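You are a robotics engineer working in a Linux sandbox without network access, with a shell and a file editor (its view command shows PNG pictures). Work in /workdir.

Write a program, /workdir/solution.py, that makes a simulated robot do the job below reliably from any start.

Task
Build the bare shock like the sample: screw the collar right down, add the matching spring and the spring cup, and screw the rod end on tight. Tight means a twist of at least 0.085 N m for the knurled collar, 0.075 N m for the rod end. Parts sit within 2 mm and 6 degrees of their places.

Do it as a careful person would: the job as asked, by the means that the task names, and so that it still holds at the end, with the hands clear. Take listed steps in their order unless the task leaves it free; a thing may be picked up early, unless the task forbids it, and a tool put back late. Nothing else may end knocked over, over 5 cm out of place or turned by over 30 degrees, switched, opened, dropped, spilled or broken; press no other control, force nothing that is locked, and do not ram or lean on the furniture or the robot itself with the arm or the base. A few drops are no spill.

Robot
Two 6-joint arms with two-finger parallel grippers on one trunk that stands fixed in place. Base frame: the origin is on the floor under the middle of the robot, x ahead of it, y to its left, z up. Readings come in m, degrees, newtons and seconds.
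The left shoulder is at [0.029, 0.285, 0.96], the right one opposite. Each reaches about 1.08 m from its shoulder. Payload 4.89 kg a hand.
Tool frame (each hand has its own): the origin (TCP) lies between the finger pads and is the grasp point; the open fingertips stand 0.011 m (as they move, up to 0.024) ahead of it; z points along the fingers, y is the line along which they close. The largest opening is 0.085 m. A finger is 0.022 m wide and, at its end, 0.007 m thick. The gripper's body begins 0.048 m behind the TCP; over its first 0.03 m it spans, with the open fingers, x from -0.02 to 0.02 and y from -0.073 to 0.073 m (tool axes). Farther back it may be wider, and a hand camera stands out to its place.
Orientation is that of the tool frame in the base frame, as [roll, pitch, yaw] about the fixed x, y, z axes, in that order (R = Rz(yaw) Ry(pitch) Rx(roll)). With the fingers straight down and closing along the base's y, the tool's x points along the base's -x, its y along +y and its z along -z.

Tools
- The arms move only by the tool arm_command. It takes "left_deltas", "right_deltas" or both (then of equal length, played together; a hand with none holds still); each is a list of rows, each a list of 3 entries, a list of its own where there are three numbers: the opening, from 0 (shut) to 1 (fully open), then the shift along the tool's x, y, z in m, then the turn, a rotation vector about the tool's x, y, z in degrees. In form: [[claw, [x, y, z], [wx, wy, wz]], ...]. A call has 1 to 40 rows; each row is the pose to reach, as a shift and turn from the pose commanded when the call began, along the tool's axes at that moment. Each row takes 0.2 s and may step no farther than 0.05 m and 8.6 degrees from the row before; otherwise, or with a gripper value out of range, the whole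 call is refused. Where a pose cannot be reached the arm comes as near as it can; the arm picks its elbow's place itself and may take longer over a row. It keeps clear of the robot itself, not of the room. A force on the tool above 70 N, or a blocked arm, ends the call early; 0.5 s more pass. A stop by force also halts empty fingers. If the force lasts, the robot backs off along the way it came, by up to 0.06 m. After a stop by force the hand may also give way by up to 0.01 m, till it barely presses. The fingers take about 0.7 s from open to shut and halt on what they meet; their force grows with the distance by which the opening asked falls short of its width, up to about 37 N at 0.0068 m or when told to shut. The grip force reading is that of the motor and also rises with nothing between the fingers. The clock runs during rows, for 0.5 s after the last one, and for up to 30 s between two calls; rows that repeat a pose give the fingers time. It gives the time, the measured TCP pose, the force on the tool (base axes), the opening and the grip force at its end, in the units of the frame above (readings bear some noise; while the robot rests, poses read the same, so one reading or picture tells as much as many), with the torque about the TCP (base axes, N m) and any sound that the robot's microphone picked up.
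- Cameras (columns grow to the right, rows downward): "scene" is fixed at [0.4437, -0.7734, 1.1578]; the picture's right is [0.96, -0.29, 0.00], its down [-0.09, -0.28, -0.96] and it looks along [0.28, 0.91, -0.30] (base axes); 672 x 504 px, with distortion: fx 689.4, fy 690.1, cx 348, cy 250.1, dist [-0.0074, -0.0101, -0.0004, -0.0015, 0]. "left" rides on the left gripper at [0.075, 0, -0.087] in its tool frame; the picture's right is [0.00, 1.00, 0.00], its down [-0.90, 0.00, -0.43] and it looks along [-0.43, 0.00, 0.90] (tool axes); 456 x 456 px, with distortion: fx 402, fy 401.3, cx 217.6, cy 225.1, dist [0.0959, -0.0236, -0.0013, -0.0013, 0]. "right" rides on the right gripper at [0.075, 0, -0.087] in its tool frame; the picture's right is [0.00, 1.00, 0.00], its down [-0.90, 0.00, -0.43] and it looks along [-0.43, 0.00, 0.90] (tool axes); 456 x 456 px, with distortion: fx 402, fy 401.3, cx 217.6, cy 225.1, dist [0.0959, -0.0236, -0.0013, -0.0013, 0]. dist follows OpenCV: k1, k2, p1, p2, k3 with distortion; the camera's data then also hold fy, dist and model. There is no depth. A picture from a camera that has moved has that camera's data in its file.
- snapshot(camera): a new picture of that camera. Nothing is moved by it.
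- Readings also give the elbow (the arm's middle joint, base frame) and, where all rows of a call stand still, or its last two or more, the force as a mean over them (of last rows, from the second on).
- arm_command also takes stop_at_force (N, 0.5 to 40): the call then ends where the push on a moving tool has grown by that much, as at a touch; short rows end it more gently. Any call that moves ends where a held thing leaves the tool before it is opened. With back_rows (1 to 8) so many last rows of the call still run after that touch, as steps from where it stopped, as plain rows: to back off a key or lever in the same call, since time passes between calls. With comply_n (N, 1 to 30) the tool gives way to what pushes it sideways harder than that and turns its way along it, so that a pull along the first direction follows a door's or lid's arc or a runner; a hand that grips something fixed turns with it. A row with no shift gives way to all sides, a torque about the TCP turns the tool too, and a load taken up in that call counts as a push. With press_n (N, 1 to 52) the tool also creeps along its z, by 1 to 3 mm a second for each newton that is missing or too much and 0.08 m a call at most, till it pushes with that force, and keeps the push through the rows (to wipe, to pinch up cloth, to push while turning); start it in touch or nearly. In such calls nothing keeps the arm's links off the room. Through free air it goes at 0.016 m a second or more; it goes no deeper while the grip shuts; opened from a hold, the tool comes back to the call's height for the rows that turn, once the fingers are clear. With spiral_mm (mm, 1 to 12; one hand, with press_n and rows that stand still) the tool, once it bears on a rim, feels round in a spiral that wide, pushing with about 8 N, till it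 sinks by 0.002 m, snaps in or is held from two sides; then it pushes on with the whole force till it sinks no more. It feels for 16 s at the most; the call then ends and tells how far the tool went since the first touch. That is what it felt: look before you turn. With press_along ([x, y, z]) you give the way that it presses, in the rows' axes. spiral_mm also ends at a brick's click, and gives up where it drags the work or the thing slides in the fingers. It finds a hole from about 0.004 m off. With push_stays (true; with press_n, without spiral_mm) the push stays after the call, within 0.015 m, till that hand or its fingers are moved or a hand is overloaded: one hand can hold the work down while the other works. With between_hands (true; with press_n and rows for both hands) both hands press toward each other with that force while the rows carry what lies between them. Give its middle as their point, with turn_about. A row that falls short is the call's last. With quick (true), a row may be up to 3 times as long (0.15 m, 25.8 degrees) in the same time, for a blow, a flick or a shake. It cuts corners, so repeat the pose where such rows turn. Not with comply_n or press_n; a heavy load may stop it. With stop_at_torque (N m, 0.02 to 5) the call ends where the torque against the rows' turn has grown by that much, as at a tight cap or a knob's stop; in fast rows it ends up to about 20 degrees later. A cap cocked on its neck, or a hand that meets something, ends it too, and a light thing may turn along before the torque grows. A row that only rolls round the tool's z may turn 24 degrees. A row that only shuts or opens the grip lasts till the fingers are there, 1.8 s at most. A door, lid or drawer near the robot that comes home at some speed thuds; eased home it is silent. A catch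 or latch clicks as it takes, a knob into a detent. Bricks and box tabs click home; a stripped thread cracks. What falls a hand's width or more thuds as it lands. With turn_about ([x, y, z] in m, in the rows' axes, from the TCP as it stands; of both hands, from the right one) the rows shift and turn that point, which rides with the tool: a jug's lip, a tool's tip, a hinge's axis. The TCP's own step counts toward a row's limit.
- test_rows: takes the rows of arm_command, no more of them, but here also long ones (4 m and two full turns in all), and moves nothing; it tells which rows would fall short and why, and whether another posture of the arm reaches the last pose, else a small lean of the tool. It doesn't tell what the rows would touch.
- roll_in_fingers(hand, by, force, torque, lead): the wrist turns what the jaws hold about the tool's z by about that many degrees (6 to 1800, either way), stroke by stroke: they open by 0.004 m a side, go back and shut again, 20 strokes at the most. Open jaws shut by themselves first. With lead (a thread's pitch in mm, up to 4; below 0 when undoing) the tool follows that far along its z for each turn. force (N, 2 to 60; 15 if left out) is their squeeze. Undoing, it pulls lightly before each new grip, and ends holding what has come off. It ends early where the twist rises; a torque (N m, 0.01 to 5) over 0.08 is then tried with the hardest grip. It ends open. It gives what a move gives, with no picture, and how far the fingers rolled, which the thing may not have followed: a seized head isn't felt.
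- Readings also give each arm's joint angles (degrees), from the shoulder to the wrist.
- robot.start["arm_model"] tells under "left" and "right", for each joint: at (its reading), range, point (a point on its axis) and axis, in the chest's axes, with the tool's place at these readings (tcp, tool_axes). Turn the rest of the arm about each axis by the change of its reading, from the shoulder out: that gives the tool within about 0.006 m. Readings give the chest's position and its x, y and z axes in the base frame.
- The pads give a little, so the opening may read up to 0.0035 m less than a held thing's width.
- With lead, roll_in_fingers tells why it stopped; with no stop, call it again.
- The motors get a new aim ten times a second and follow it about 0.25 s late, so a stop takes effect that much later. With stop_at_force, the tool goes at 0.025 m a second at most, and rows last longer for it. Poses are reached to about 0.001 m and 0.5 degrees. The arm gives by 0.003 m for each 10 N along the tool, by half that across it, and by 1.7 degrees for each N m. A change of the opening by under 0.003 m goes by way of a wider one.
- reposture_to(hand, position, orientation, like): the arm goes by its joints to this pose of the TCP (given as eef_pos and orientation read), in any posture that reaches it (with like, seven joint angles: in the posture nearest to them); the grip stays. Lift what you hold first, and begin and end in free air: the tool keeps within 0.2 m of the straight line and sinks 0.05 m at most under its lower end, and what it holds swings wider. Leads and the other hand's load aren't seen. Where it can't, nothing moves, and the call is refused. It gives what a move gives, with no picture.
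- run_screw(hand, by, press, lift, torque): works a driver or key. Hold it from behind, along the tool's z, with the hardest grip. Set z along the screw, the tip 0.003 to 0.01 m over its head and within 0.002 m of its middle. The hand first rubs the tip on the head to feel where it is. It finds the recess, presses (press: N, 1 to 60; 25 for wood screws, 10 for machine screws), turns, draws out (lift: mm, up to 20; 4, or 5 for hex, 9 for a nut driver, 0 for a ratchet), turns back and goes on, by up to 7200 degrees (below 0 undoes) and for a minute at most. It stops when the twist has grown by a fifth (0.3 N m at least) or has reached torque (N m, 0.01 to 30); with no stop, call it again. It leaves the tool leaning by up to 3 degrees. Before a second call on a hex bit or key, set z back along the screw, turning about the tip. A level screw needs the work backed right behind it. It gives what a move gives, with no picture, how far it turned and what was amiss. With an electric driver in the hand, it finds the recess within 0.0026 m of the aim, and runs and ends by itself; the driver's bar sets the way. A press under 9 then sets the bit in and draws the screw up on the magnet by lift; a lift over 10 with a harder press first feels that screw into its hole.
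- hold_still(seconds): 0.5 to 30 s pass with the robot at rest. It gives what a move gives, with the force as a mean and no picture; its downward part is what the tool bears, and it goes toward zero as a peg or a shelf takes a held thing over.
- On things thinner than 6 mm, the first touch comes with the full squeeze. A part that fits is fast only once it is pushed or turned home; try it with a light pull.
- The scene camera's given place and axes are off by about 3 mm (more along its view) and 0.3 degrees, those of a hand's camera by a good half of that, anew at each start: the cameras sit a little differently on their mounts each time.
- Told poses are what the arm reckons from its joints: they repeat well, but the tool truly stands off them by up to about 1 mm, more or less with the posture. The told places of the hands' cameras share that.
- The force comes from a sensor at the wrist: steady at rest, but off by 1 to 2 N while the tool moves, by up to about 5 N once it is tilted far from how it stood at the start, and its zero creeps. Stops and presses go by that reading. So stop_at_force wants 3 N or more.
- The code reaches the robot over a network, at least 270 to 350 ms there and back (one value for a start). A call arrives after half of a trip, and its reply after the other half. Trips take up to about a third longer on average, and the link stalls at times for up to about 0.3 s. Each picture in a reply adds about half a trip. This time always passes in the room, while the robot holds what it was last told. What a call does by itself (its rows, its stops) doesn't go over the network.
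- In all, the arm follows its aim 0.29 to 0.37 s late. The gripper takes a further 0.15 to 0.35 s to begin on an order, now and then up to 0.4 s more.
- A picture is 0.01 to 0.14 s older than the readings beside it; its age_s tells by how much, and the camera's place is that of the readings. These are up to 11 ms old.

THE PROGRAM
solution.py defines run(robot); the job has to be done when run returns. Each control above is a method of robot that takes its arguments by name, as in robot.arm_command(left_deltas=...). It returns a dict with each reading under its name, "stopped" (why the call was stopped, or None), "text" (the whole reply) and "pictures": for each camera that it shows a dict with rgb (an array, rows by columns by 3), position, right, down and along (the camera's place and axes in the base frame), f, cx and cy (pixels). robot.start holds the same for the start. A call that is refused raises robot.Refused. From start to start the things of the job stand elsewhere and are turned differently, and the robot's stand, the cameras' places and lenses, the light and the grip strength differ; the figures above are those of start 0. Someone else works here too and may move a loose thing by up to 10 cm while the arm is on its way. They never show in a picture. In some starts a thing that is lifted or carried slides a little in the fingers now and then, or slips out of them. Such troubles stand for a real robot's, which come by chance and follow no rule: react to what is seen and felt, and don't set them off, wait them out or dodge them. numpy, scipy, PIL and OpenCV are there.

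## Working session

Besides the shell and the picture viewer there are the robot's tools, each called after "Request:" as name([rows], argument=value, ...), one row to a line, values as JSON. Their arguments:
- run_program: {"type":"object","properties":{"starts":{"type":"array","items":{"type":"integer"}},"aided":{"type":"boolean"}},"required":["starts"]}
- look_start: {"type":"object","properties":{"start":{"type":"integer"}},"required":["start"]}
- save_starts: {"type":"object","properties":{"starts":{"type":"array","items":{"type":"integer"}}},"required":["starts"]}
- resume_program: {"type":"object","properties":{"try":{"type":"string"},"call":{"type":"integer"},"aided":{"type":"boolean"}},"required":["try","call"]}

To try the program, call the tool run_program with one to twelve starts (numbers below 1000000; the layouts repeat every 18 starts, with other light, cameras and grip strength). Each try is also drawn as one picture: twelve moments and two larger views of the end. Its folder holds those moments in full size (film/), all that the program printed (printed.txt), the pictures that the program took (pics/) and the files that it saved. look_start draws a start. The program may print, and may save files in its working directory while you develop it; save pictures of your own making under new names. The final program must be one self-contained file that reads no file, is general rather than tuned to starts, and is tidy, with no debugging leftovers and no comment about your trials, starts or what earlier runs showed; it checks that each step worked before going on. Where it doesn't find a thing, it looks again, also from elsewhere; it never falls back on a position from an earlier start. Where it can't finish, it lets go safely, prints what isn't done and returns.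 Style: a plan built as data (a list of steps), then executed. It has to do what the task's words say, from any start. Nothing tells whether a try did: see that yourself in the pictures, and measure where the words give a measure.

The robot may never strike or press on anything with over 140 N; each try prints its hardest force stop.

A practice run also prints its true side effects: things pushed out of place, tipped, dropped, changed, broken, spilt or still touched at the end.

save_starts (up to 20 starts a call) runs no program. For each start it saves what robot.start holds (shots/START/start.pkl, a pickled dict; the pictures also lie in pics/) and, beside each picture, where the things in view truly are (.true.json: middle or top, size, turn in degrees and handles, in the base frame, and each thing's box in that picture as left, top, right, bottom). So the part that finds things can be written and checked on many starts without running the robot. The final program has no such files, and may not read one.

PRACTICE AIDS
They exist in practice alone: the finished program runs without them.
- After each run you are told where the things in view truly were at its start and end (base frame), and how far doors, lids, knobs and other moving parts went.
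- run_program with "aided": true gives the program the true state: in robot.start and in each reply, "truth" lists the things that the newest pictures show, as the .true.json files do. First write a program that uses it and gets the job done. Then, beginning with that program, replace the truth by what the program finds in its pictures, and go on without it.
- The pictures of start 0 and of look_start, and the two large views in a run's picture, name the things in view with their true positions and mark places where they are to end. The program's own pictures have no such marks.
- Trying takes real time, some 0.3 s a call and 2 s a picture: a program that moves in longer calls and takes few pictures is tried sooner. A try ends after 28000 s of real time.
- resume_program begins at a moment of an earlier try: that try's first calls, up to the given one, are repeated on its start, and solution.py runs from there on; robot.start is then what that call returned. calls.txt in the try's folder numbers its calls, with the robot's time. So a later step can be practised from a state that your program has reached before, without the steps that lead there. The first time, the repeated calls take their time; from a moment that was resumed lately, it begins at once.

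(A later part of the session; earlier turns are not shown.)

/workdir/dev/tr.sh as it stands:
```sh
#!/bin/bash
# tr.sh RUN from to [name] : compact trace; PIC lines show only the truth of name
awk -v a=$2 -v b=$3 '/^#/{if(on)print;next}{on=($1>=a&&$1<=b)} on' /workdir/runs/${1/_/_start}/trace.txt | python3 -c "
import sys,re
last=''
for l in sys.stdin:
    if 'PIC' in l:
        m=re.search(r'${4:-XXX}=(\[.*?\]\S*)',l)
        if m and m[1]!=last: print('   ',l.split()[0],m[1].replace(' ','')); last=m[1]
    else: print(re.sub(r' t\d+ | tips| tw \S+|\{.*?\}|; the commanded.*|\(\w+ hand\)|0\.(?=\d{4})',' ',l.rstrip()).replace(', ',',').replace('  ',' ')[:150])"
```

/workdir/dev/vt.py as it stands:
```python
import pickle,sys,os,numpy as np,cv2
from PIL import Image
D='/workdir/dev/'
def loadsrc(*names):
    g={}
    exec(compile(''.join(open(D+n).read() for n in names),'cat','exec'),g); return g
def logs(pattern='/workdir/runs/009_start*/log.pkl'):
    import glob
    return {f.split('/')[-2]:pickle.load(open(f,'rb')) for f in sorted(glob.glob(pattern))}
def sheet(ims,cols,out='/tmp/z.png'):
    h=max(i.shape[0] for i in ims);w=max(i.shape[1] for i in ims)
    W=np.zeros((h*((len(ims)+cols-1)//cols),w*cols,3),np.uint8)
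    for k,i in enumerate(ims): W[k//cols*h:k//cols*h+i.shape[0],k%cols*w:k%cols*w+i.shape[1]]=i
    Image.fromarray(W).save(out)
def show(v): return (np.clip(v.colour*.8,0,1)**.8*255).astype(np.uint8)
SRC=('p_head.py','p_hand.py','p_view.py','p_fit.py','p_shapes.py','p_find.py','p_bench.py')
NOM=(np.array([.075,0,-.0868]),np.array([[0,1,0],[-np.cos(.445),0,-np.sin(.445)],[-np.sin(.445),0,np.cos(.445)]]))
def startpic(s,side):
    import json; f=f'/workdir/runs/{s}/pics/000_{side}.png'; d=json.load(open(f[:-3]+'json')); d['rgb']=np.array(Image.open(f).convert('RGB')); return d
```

```bash
cd /workdir/dev; ./tr.sh 026_102 222 306 "blue coi" | grep -v 'park\|search\|shock_shows' | cut -c1-130
```

```text
222 r move<rise<let_go  8213 - 0481 8694 hd 67.5 ln 30.0 w 0316 F [0.7,-2.7,-0.3] 
    224 [0.823,-0.047,0.75]/-23.0/90
229 r move<travel<look_at_part  8216 - 0469 8702 hd 157.7 ln 0.1 w 0436 F [-0.1,0.4,0.4] 
231 r move<take<put_on  8216 - 0467 8689 hd 158.8 ln 0.1 w 0436 F [0.2,-0.1,-0.2] 
232 r feel<descend<take  8210 - 0465 7400 hd 158.8 ln 0.1 w 0436 F [0.0,-0.5,0.5]  
233 r grip<take<put_on  8211 - 0465 7401 hd 158.8 ln 0.1 w 0320 F [0.2,-0.9,0.5] 
    234 [0.823,-0.047,0.75]/-22.0/90
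235 r move<rise<travel  8210 - 0465 8697 hd 158.8 ln 0.1 w 0320 F [0.0,-0.1,0.3] 
    236 [0.823,-0.047,0.876]/-21.0/90
237 r move<travel<set_down  8562 - 1063 8701 hd -98.3 ln 0.2 w 0320 F [0.0,0.0,0.5] 
    238 [0.857,-0.106,0.876]/82.0/90
239 r feel<set_down<take  8568 - 1065 7444 hd -98.7 ln -0.2 w 0320 F [-0.3,-0.1,1.6]  stopped in row 28 : the force on the tool ch
    240 [0.858,-0.106,0.75]/81.0/90
241 r move<set_down<take  8569 - 1065 7453 hd -98.7 ln -0.2 w 0320 F [0.2,0.1,0.3] 
    242 [0.858,-0.106,0.751]/81.0/90
243 r grip<release<set_down  8569 - 1065 7453 hd -98.7 ln -0.2 w 0416 F [0.4,-0.5,0.2] 
244 r move<rise<set_down  8569 - 1065 8693 hd -98.7 ln -0.2 w 0416 F [-0.2,-0.2,0.0] 
    246 [0.858,-0.107,0.75]/81.0/90
247 r move<travel<look_at_part  8571 - 1055 8692 hd 172.7 ln 0.3 w 0312 F [0.0,0.1,-0.2] 
249 r move<take<put_on  8558 - 1059 8696 hd 171.7 ln -0.2 w 0316 F [0.2,-0.7,-0.2] 
250 r feel<descend<take  8559 - 1059 7395 hd 171.7 ln -0.2 w 0312 F [0.2,-0.3,-0.1]  
251 r grip<take<put_on  8561 - 1057 7399 hd 171.1 ln 0.3 w 0196 F [0.2,-0.3,0.1] 
    252 [0.858,-0.106,0.75]/81.0/90
253 r move<rise<travel  8561 - 1053 8696 hd 171.2 ln 0.1 w 0127 F [0.3,-0.5,0.0]  stopped in row 8 : the held thing left the tool 
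## put the matching spring on: the right hand was stopped: stopped in row 8 : the held thing left the tool 
    255 [1.017,-0.157,0.75]/-52.0/90
268 r move<travel<look_at_part 1.0174 - 1564 8699 hd 41.6 ln 24.0 w 0308 F [1.1,-2.1,0.1] 
270 r move<take<put_on 1.0150 - 1572 8703 hd 40.4 ln 29.9 w 0308 F [1.6,-2.2,0.0] 
271 r feel<descend<take 1.0155 - 1573 8073 hd 40.4 ln 30.0 w 0308 F [1.3,-1.9,2.0]  stopped in row 15 : the force on the tool chan
## put the matching spring on: the hand met something on its way down
272 r move<rise<let_go 1.0153 - 1573 8692 hd 40.4 ln 29.9 w 0308 F [1.3,-2.7,-0.2] 
279 r move<travel<look_at_part 1.0147 - 1575 8700 hd 40.5 ln 22.0 w 0308 F [1.3,-1.7,0.7] 
281 r move<take<put_on 1.0145 - 1576 8706 hd 40.7 ln 29.9 w 0308 F [1.7,-2.7,-0.1] 
282 r feel<descend<take 1.0151 - 1569 8073 hd 40.7 ln 29.8 w 0308 F [1.5,-2.2,1.6]  stopped in row 15 : the force on the tool chan
## put the matching spring on: the hand met something on its way down
283 r move<rise<let_go 1.0147 - 1567 8693 hd 40.7 ln 29.9 w 0308 F [1.9,-2.9,-0.7] 
290 r move<travel<look_at_part 1.0144 - 1565 8692 hd 41.0 ln 22.2 w 0308 F [1.3,-1.5,0.3] 
292 r move<take<put_on 1.0151 - 1562 8698 hd 40.9 ln 30.0 w 0308 F [1.4,-2.9,0.0] 
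293 r feel<descend<take 1.0146 - 1565 8073 hd 41.0 ln 29.9 w 0308 F [0.5,-2.7,1.7]  stopped in row 15 : the force on the tool chan
## put the matching spring on: the hand met something on its way down
294 r move<rise<let_go 1.0146 - 1564 8690 hd 40.9 ln 30.0 w 0308 F [1.4,-2.5,0.3] 
301 r move<travel<look_at_part 1.0141 - 1558 8692 hd 41.1 ln 22.0 w 0308 F [0.6,-1.8,0.5] 
303 r move<take<put_on 1.0145 - 1564 8697 hd 41.0 ln 30.0 w 0308 F [1.5,-2.7,0.4] 
304 r feel<descend<take 1.0150 - 1570 8074 hd 41.0 ln 30.0 w 0308 F [1.1,-2.5,0.9]  stopped in row 15 : the force on the tool chan
## put the matching spring on: the hand met something on its way down
305 r move<rise<let_go 1.0151 - 1570 8692 hd 41.0 ln 29.8 w 0308 F [1.4,-2.4,-0.6] 
## Not done: put the matching spring on; put the spring cup on; put the rod end on; screw the rod end tight
```

```bash
cd /workdir/dev; ./tr.sh 026_100 156 600 "rod end" | grep -v 'park\|search\|shock_shows\|rise<\|move<take\|move<set_down\|release' | cut -c1-112 | sed 's/F \[.*\]//; s/move<travel<//; s/feel<descend<//; s/<put_on//' | awk '{printf "%s%s", $0, (NR%2?" | ":"\n")}'
```

```text
156 l look_at_stand  8208 - 0234 8716 hd -63.1 ln 1.9 w 0000   stopped in row 8 : th | ## put the rod end on: the left hand was stopped: stopped in row 8 : the held thing left the tool 
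    158 [0.8,0.101,0.752]/-98.0/175 | 193 l look_at_part  8025 1070 8710 hd -121.2 ln 0.2 w 0241  
203 r look_at_part  7994 1021 8710 hd 34.3 ln 6.0 w 0215   | 204 r look_at_part  8000 1023 7961 hd 34.3 ln 6.0 w 0215   
207 r take  8015 1021 7715 hd 40.5 ln 6.1 w 0221   stopped in row 8 : the force on  | ## put the rod end on: the hand met something on its way down
    210 [0.8,0.101,0.752]/-98.0/176 | 216 l look_at_part  6810 1011 9408 hd -26.9 ln 10.1 w 0241  
217 l look_at_part  8007 1016 8705 hd -49.3 ln 2.0 w 0241   | 218 l look_at_part  8013 1008 7953 hd -49.3 ln 2.1 w 0241   
229 r look_at_part  7996 1013 8703 hd 110.9 ln 5.8 w 0248   | 230 r look_at_part  7994 1007 7956 hd 110.9 ln 5.8 w 0248   
233 r look_at_part  7988 1012 8706 hd 78.7 ln 6.0 w 0215   | 234 r look_at_part  7990 1015 7955 hd 78.8 ln 6.3 w 0215   
238 l look_at_part  6784 1012 9406 hd -27.4 ln 9.9 w 0248   | 239 l look_at_part  7989 1020 8703 hd 150.1 ln 2.1 w 0248  
240 l look_at_part  7994 1018 7954 hd 150.0 ln 2.1 w 0248    | 275 l look_at_part  8016 1056 8711 hd 147.2 ln -0.0 w 0347  
285 r look_at_part  7994 1015 8708 hd 111.3 ln 6.0 w 0251   | 286 r look_at_part  7995 1015 7956 hd 111.2 ln 6.1 w 0251   
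## put the rod end on: the rod end does not stay where it is seen | 296 l look_at_part  6788 1019 9396 hd -27.2 ln 9.8 w 0244  
297 l look_at_part  7984 1013 8700 hd -10.6 ln 1.9 w 0244   | 298 l look_at_part  7993 1011 7960 hd -10.1 ln 1.9 w 0244   
309 r look_at_part  7991 1004 8703 hd 108.0 ln 5.7 w 0251   | 310 r look_at_part  7993 1016 7955 hd 107.9 ln 5.7 w 0251   
313 r look_at_part  7990 1013 8713 hd 87.7 ln 6.1 w 0224   | 314 r look_at_part  7989 1013 7950 hd 87.8 ln 6.1 w 0224   
321 l look_at_part  8000 1003 8708 hd 40.1 ln 2.0 w 0224   | 322 l look_at_part  8000 1002 7956 hd 40.6 ln 2.0 w 0224   
325 l look_at_part  7995 1011 8709 hd -167.4 ln 2.1 w 0224   | 326 l look_at_part  8000 1005 7956 hd -167.3 ln 2.1 w 0224   
## put the rod end on: not everything that is needed can be seen | 373 r look_at_part  7995 1026 8709 hd 31.9 ln 6.0 w 0224  
374 r look_at_part  7995 1023 7966 hd 31.9 ln 6.0 w 0224    | 377 r take  8009 1018 7716 hd 26.5 ln 6.0 w 0224   stopped in row 8 : the force on 
## put the rod end on: the hand met something on its way down |     380 [0.796,0.079,0.746]/82.0/87
386 l look_at_part  6797 1007 9413 hd -27.3 ln 9.9 w 0244   | 387 l look_at_part  8002 1003 8712 hd -63.6 ln 2.0 w 0244  
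388 l look_at_part  8010 1005 7962 hd -63.6 ln 2.1 w 0244    | 393 l look_at_part  7951 0788 8709 hd 81.3 ln 0.1 w 0244  
396 l take  7965 0783 7410 hd 81.2 ln 0.1 w 0244    | 397 l grip<take  7964 0782 7410 hd 81.2 ln -0.2 w 0109  
    398 [0.797,0.079,0.747]/143.0/87 |     400 [0.796,0.079,0.877]/143.0/87
401 l set_down  7694 0333 8707 hd -158.5 ln 0.1 w 0109   |     402 [0.769,0.033,0.877]/-91.0/86
403 l feel<set_down<take  7688 0334 7403 hd -158.4 ln 0.1 w 0109   stopped in row 28 : the forc |     404 [0.768,0.033,0.747]/-91.0/86
    406 [0.768,0.033,0.748]/-91.0/86 |     410 [0.769,0.032,0.746]/-157.0/87
411 l look_at_part  7684 0322 8707 hd -158.4 ln 0.4 w 0241   | 414 l take  7686 0331 7412 hd -158.7 ln -0.0 w 0241   
415 l grip<take  7686 0332 7412 hd -158.7 ln -0.0 w 0112   |     416 [0.769,0.033,0.747]/-129.0/87
    418 [0.769,0.033,0.877]/-129.0/87 | 419 l set_down  7688 0332 8705 hd -158.7 ln -0.0 w 0112  
421 l feel<set_down<take  7684 0341 7402 hd -158.7 ln -0.0 w 0112   stopped in row 28 : the for |     422 [0.768,0.034,0.746]/-129.0/87
    424 [0.768,0.034,0.747]/-128.0/87 |     428 [0.77,0.034,0.746]/-159.0/87
429 l look_at_part  7691 0339 8707 hd -161.3 ln -0.1 w 0241   | 432 l take  7699 0342 7406 hd -158.0 ln 0.1 w 0241   
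433 l grip<take  7699 0342 7407 hd -158.0 ln 0.1 w 0109   |     434 [0.769,0.034,0.747]/129.0/87
    436 [0.769,0.034,0.877]/129.0/87 | 437 l set_down  7689 0339 8710 hd -158.5 ln 0.1 w 0109  
    438 [0.768,0.033,0.877]/129.0/87 | 439 l feel<set_down<take  7689 0334 7402 hd -158.5 ln 0.1 w 0109   stopped in row 28 : the forc
    440 [0.768,0.033,0.747]/130.0/86 |     442 [0.768,0.033,0.748]/130.0/86
    446 [0.768,0.034,0.746]/-160.0/87 | 447 l look_at_part  7676 0342 8711 hd -161.6 ln -0.1 w 0241  
450 l take  7679 0348 7411 hd -159.4 ln 0.2 w 0241    | 451 l grip<take  7679 0349 7412 hd -159.4 ln 0.2 w 0109  
    452 [0.767,0.034,0.747]/127.0/87 |     454 [0.767,0.034,0.877]/127.0/87
455 l set_down  7693 0334 8709 hd -158.5 ln -0.1 w 0109   |     456 [0.768,0.033,0.877]/127.0/87
457 l feel<set_down<take  7686 0337 7407 hd -158.5 ln -0.1 w 0109   stopped in row 28 : the for |     458 [0.767,0.033,0.747]/128.0/87
    460 [0.767,0.033,0.748]/128.0/87 |     464 [0.767,0.034,0.746]/-160.0/87
465 l look_at_part  7669 0349 8708 hd -161.8 ln 0.0 w 0244   | 468 l take  7678 0346 7407 hd -159.9 ln -0.0 w 0244   
469 l grip<take  7678 0346 7408 hd -159.9 ln -0.0 w 0109   |     472 [0.767,0.034,0.876]/-160.0/87
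473 l set_down  7685 0330 8707 hd -158.9 ln -0.0 w 0109   |     474 [0.768,0.033,0.876]/-159.0/87
475 l feel<set_down<take  7692 0335 7408 hd -158.4 ln 0.0 w 0109   stopped in row 28 : the force |     476 [0.768,0.033,0.746]/-159.0/87
    478 [0.768,0.033,0.747]/-159.0/86 |     482 [0.769,0.033,0.746]/-158.0/87
## put the rod end on: the rod end does not stay on its foot | 489 l look_at_part  7683 0338 8707 hd -161.4 ln -0.1 w 0244  
492 l take  7687 0336 7407 hd -158.2 ln -0.0 w 0244    | 493 l grip<take  7688 0336 7408 hd -158.2 ln -0.1 w 0109  
    494 [0.769,0.033,0.747]/-114.0/87 |     496 [0.769,0.033,0.876]/-115.0/86
497 l set_down  7688 0335 8705 hd -158.7 ln -0.2 w 0109   |     498 [0.769,0.033,0.876]/-111.0/87
499 l feel<set_down<take  7693 0337 7405 hd -158.7 ln -0.2 w 0109   stopped in row 28 : the for |     500 [0.769,0.033,0.746]/-114.0/87
    502 [0.769,0.033,0.747]/-114.0/87 |     506 [0.769,0.033,0.746]/-158.0/87
507 l look_at_part  7683 0331 8713 hd 21.3 ln -0.1 w 0241   | 510 l take  7689 0331 7404 hd 19.2 ln -0.1 w 0241   
511 l grip<take  7689 0331 7404 hd 19.2 ln -0.1 w 0112   |     512 [0.769,0.033,0.747]/-112.0/86
    514 [0.769,0.033,0.874]/-22.0/107 | 515 l set_down  7740 - 0144 8708 hd -31.5 ln -0.2 w 0109  
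    516 [0.774,-0.014,0.874]/-73.0/107 | 517 l feel<set_down<take  7749 - 0137 7448 hd -31.4 ln -0.1 w 0109   stopped in row 28 : the fo
    518 [0.774,-0.014,0.748]/-74.0/105 |     520 [0.774,-0.014,0.749]/-74.0/105
    524 [0.776,-0.017,0.746]/146.0/87 | 525 l look_at_part  7755 - 0169 8708 hd -35.8 ln -0.3 w 0241  
528 l take  7754 - 0162 7408 hd -35.3 ln 0.1 w 0241    | 529 l grip<take  7754 - 0162 7408 hd -35.3 ln 0.1 w 0112  
    530 [0.776,-0.017,0.746]/143.0/86 |     532 [0.776,-0.017,0.876]/139.0/86
533 l set_down  7740 - 0143 8705 hd -31.1 ln -0.2 w 0112   |     534 [0.775,-0.015,0.876]/144.0/86
535 l feel<set_down<take  7746 - 0147 7408 hd -31.2 ln 0.2 w 0112   stopped in row 28 : the forc |     536 [0.775,-0.015,0.746]/147.0/86
    538 [0.775,-0.015,0.747]/147.0/86 |     542 [0.776,-0.015,0.746]/148.0/87
543 l look_at_part  7758 - 0157 8702 hd -33.0 ln -0.2 w 0241   | 546 l take  7762 - 0149 7408 hd -33.5 ln 0.1 w 0241   
547 l grip<take  7762 - 0149 7408 hd -33.5 ln 0.1 w 0112   |     548 [0.776,-0.015,0.747]/-162.0/86
    550 [0.776,-0.015,0.877]/-161.0/86 | 551 l set_down  7739 - 0139 8713 hd -31.5 ln 0.1 w 0112  
    552 [0.774,-0.014,0.877]/-159.0/86 | 553 l feel<set_down<take  7747 - 0144 7404 hd -31.5 ln 0.1 w 0112   stopped in row 28 : the for
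    554 [0.774,-0.014,0.746]/-159.0/86 |     556 [0.774,-0.014,0.747]/-158.0/86
    560 [0.774,-0.015,0.746]/149.0/87 | 561 l look_at_part  7735 - 0152 8702 hd -32.6 ln -0.4 w 0244  
564 l take  7739 - 0145 7406 hd -34.7 ln 0.3 w 0244    | 565 l grip<take  7739 - 0145 7406 hd -34.7 ln 0.3 w 0112  
    566 [0.775,-0.016,0.746]/149.0/86 |     568 [0.775,-0.016,0.876]/156.0/86
569 l set_down  7746 - 0141 8712 hd -31.5 ln -0.1 w 0109   |     570 [0.776,-0.015,0.876]/157.0/86
571 l feel<set_down<take  7746 - 0146 7410 hd -31.1 ln 0.2 w 0109   stopped in row 28 : the forc |     572 [0.776,-0.016,0.747]/-122.0/90
    574 [0.776,-0.016,0.748]/-122.0/90 |     578 [0.775,-0.017,0.746]/150.0/87
## put the rod end on: the rod end does not stay on its foot | 585 l look_at_part  7739 - 0176 8708 hd -31.0 ln -0.1 w 0244  
588 l take  7754 - 0168 7407 hd -32.7 ln -0.1 w 0244    | 589 l grip<take  7754 - 0168 7408 hd -32.7 ln -0.1 w 0112  
    590 [0.775,-0.016,0.747]/-161.0/86 |     592 [0.775,-0.017,0.877]/-161.0/86
593 l set_down  7745 - 0140 8706 hd -31.2 ln -0.1 w 0112   |     594 [0.774,-0.014,0.877]/-159.0/86
595 l feel<set_down<take  7744 - 0143 7522 hd -31.2 ln -0.1 w 0109   stopped in row 26 : the for |     596 [0.777,-0.016,0.752]/-45.0/167
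    598 [0.777,-0.016,0.753]/-45.0/168 | 
```

```bash
cd /workdir/dev; cat replay.py; cat p_view.py | sed -n 1,86p | grep -n "def \|class " ; grep -n "def " p_fit.py
```

```text
"""replay(run, upto): a Builder whose bench has taken in the logged pictures up to a call"""
import sys; sys.path.insert(0,'/workdir/dev')
from vt import *
import glob
g=loadsrc(*SRC,'p_task.py')
def replay(run,upto,first=0):
    class R: start=pickle.load(open(sorted(glob.glob('/workdir/shots/*/start.pkl'))[0],'rb'))
    B=g['Builder'](R); b=B.bench; g['SPRING'].tint=np.array([-.344,-.112,.461])
    for p in pickle.load(open('/workdir/runs/%s/log.pkl'%run.replace('_','_start'),'rb')):
        if p['n']>upto or not p['tag'].startswith('look<') or p['hold'] or 'shock_shows' in p['tag'] or 'look_at_stand<put' in p['tag'] or 'look_at_stand<screw' in p['tag']: continue
        v=g['View'](p,p['mount'],*p['hand'])
        if p['stand']: b.stand=g['Stand'](*p['stand']); b.table=p['table']
        if p['sample']: b.sample=g['Stand'](*p['sample'])
        if not (p['stand'] and p['sample']): b.note_stands(v)
        b.fitted=[q for q in g['PARTS'] if q.name in p['fitted']]
        b.note_parts(v)
    return B
4:class View:
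7:    def __init__(self, picture, mount, tcp=np.zeros(3), tool=np.eye(3), width=None):
24:    def project(self, points):
33:    def on_plane(self, pixel, z):
39:    def scale(self, point):
43:    def filled(self, points):
49:    def hide_fingers(self, width):
60:    def sample(image, pixels):
65:    def shows(self, points):
68:    def coloured(self, tint):
78:    def plan(self, z, cell):
7:    def edges(self, eye):
21:    def depth(self, points):
31:    def edges(self, eye):
41:    def depth(self, points):
49:    def edges(self, eye):
53:    def depth(self, points):
57:def seen_edges(view, solids, place, axes):
69:def nearest_edges(view, pixels, normals, reach):
85:def best_shift(views, solids, place, axes, shifts):
96:def lattice(reaches, steps):
102:def fit_edges(views, solids, frame, start, spread, reaches=(5, 3, 2, 1.5)):
108:    def misses(values, matches):
131:def level_matches(view, z, cell, shapes):
154:def extents(pixels):
159:def fit_outline(view, outline, hull, z, yaws):
164:    def misses(values):
168:    def shape_miss(yaw):
```

```bash
cd /workdir/dev; ls; wc -l p_*.py; cat mk.sh; cat p_head.py p_hand.py
```

```text
cam.py
crop.py
d1.py
dimf.py
dims.py
dump.py
e1.py
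e2.py
e3.py
e4.py
e5.py
e6.py
e7.py
e8.py
e9.py
ev.py
kin.py
lib0.py
mk.sh
mont.py
mounts.pkl
old_task.py.txt
p_bench.py
p_d1.py
p_debug.py
p_drop.py
p_find.py
p_fit.py
p_hand.py
p_head.py
p_shapes.py
p_task.py
p_view.py
p_x1.py
pics.py
rep.py
replay.py
slips.py
sub.py
tr.sh
turn.py
vt.py
x2.py
x3.py
  115 p_bench.py
    1 p_d1.py
   51 p_debug.py
   35 p_drop.py
  168 p_find.py
  176 p_fit.py
  175 p_hand.py
   41 p_head.py
   29 p_shapes.py
  461 p_task.py
   86 p_view.py
   59 p_x1.py
 1397 total
#!/bin/bash
# mk.sh [debug] [extra...] : build /workdir/solution.py from the pieces
cd /workdir/dev; cat p_head.py p_hand.py p_view.py p_fit.py p_shapes.py p_find.py p_bench.py p_task.py > ../solution.py
for x in "$@"; do cat p_$x.py >> ../solution.py; done
python3 -m py_compile ../solution.py && wc -l ../solution.py; rm -rf ../__pycache__
"""Build the bare shock like the sample: collar, matching spring, spring cup, rod end."""
from collections import namedtuple
from contextlib import suppress
from dataclasses import dataclass
from itertools import combinations_with_replacement, takewhile

import cv2
import numpy as np
from scipy import ndimage
from scipy.optimize import least_squares
from scipy.spatial.transform import Rotation

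UP = np.array([0.0, 0.0, 1.0])


class Trouble(Exception):
    """A step did not work out."""


def unit(vector):
    vector = np.asarray(vector, float)
    return vector / np.linalg.norm(vector, axis=-1, keepdims=True)


def turned(axis, degrees):
    return Rotation.from_rotvec(unit(axis) * np.radians(degrees)).as_matrix()


def level(degrees):
    """The horizontal unit vector with this bearing."""
    return np.array([np.cos(np.radians(degrees)), np.sin(np.radians(degrees)), 0.0])


def wrap(degrees, period=360.0):
    return (degrees + period / 2) % period - period / 2


def at_height(point, z):
    return np.array([point[0], point[1], z])


# ---------------------------------------------------------------- the hands

FULL_OPENING = 0.085
TIP = 0.024             # the nearly shut fingertips stand this far ahead of the TCP
PAD = 0.011             # half the width of a finger
LEANS = range(0, 31, 2)
WRIST_RANGE = 160.0     # the roll that is used to either side of the wrist's middle


class Pose(namedtuple("Pose", "tips heading lean")):
    """The point between the fingertips, the bearing that the camera faces, and the fingers' lean that way."""

    @property
    def axes(self):
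        return turned(UP, self.heading) @ turned([0, 1, 0], -self.lean) @ np.diag([-1.0, 1.0, -1.0])

    @property
    def tcp(self):
        return self.tips - TIP * self.axes[:, 2]

    def shifted(self, by):
        return self._replace(tips=self.tips + by)

    def at(self, z):
        return self._replace(tips=at_height(self.tips, z))


def between(start, end, step=0.03, turn=8.0):
    """Poses in even steps from one pose to another, the last included."""
    swing, tilt = end.heading - start.heading, end.lean - start.lean
    count = max(1, int(np.ceil(max(np.linalg.norm(end.tips - start.tips) / step, np.hypot(swing, tilt) / turn))))
    return [Pose(start.tips + (end.tips - start.tips) * s, start.heading + swing * s, start.lean + tilt * s)
            for s in np.arange(1, count + 1) / count]


class Hand:
    """One arm with its gripper and camera, moved by absolute poses."""

    def __init__(self, robot, side):
        self.robot, self.side, self.reading = robot, side, robot.start
        model = robot.start["arm_model"][side]
        points, across = np.array(model["point"]), np.array(model["axis"][1])
        self.base = points[0] + robot.start["chest position"]
        self.offset = (points[5] - points[0]) @ across
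        self.span = sum(np.linalg.norm(np.cross(points[b] - points[a], across)) for a, b in ((1, 3), (3, 4)))
        tool = np.array(model["tool_axes"][2])
        self.tool_length = (model["tcp"] - points[5]) @ tool
        self.wrist_link = np.linalg.norm(np.cross(points[6] - points[5], tool))
        self.opening = min(self.width, FULL_OPENING)
        picture = robot.start["pictures"][side]
        left, _, right = np.linalg.svd([picture["right"], picture["down"], picture["along"]])
        self.mount = ((picture["position"] - self.read("eef_pos")) @ self.axes, left @ right @ self.axes)
        self.pose = self.aim = None
        self.take_measured()
        self.rest = Pose(self.base * [0, 1.25, 1] + [0.45, 0, 0.04], 0.0, 0.0)

    def read(self, name):
        return np.array(self.reading[f"{self.side}_{name}"], float)

    @property
    def width(self):
        return float(self.read("grip_width"))

    @property
    def axes(self):
        return Rotation.from_euler("xyz", self.read("orientation"), degrees=True).as_matrix()

    @property
    def tips(self):
        return self.read("eef_pos") + TIP * self.axes[:, 2]

    @property
    def twist(self):
        """The torque that resists a clockwise turn; taken about the tool's z, it is free of the force's drift."""
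        return -float(self.read("ft_torque") @ self.axes[:, 2] / -self.axes[2, 2])

    def azimuth(self, pose):
        """The bearing of the plane in which the arm bends."""
        wrist = pose.tcp - self.tool_length * pose.axes[:, 2] - self.base
        return np.degrees(np.arctan2(wrist[1], wrist[0]) - np.arcsin(self.offset / np.hypot(*wrist[:2])))

    def slack(self, pose):
        """How far the arm is from being stretched out in this pose."""
        tool, azimuth = pose.axes[:, 2], self.azimuth(pose)
        if abs(pose.heading - azimuth) > WRIST_RANGE + 5:
            return -1.0
        forearm_end = (pose.tcp - self.tool_length * tool
                       - self.wrist_link * unit(np.cross(tool, level(azimuth + 90))))
        return self.span - np.sqrt(np.sum((forearm_end - self.base) ** 2) - self.offset ** 2)

    def outward(self, point):
        """The heading that points straight away from the arm's base."""
        return float(np.degrees(np.arctan2(point[1] - self.base[1], point[0] - self.base[0])))

    def take_measured(self):
        axes = self.axes
        pose = Pose(self.tips, *np.degrees(np.arctan2([-axes[0, 1], -axes[2, 0]], [axes[1, 1], -axes[2, 2]])))
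        self.pose = pose._replace(heading=self.azimuth(pose) + wrap(pose.heading - self.azimuth(pose)))
        self.aim = (self.read("eef_pos"), axes)

    def play(self, rows, free=False, **options):
        """Run rows of (opening, pose); returns why they were stopped, if they were."""
        for first in range(0, len(rows), 40):
            place, axes = self.aim
            batch = rows[first:first + 40]
            deltas = [[float(np.clip(opening / FULL_OPENING, 0, 1)), (axes.T @ (pose.tcp - place)).tolist(),
                       np.degrees(Rotation.from_matrix(axes.T @ pose.axes).as_rotvec()).tolist()]
                      for opening, pose in batch]
            self.reading = self.robot.arm_command(**{f"{self.side}_deltas": deltas}, **options)
            self.opening, self.pose = batch[-1]
            self.aim = (self.pose.tcp, self.pose.axes)
            if self.reading["stopped"] or "press_n" in options:
                self.take_measured()
                return self.reading["stopped"]
        place, axes = self.aim
        shift, turn = self.read("eef_pos") - place, Rotation.from_matrix(self.axes @ axes.T).as_rotvec()
        if np.linalg.norm(shift) > 0.008 or np.degrees(np.linalg.norm(turn)) > 4:
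            self.take_measured()
            return "it fell short"
        if free:    # in free air the measured pose tells what is being commanded, which a stop leaves uncertain
            gain = 1.0 if np.linalg.norm(shift) > 0.0012 or np.linalg.norm(turn) > 0.01 else 0.5
            self.aim = (place + gain * shift, Rotation.from_rotvec(gain * turn).as_matrix() @ axes)
        return None

    def path(self, poses, step=0.03):
        path, last = [], self.pose
        for pose in poses:
            rolls = np.allclose(pose.tips, last.tips) and pose.lean == last.lean == 0 and abs(pose.heading - last.heading) > 30
            path += [last] + between(last, pose, step, 22.0) if rolls else between(last, pose, step, 7.5)
            last = pose
        return path

    def route(self, goal):
        """Poses that lead to a goal: straight, or by way of a place where the wrist is free to turn."""
        if all(self.slack(pose) > 0 for pose in self.path([goal])):
            return [goal]
        near = at_height(self.base + 0.75 * level(self.outward(goal.tips)), goal.tips[2])
        return [Pose(near, self.pose.heading, 0), Pose(near, goal.heading, 0), goal]

    def move(self, *poses, opening=None, step=0.03, free=True):
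        """Go through the poses, where nothing should be in the way."""
        opening = self.opening if opening is None else opening
        stopped = self.play([(opening, pose) for pose in self.path(poses, step) + [poses[-1]]], free)
        if stopped:
            raise Trouble(f"the {self.side} hand was stopped: {stopped}")

    def feel(self, pose, force, step=0.005):
        """Go toward a pose until something pushes back; returns whether something did."""
        return bool(self.play([(self.opening, row) for row in self.path([pose], step) + [pose]], stop_at_force=force))

    def grip(self, opening):
        self.play([(opening, self.pose)])

    @property
    def grips_something(self):
        return self.width > self.opening + 0.002

    def release(self):
        if self.grips_something:
            self.grip(self.width + 0.009)

    def reaches(self, pose):
        return self.slack(pose) > 0.008

    def least_lean(self, tips, heading=None):
        """The pose at this point that is the most upright within reach, if there is one."""
        heading = self.outward(tips) if heading is None else heading
        return next((pose for pose in (Pose(tips, heading, lean) for lean in LEANS) if self.reaches(pose)), None)

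    def snapshot(self):
        return self.robot.snapshot(camera=self.side)["pictures"][self.side]

    def look(self, picture=None):
        return View(picture or self.snapshot(), self.mount, self.read("eef_pos"), self.axes, self.width)
```

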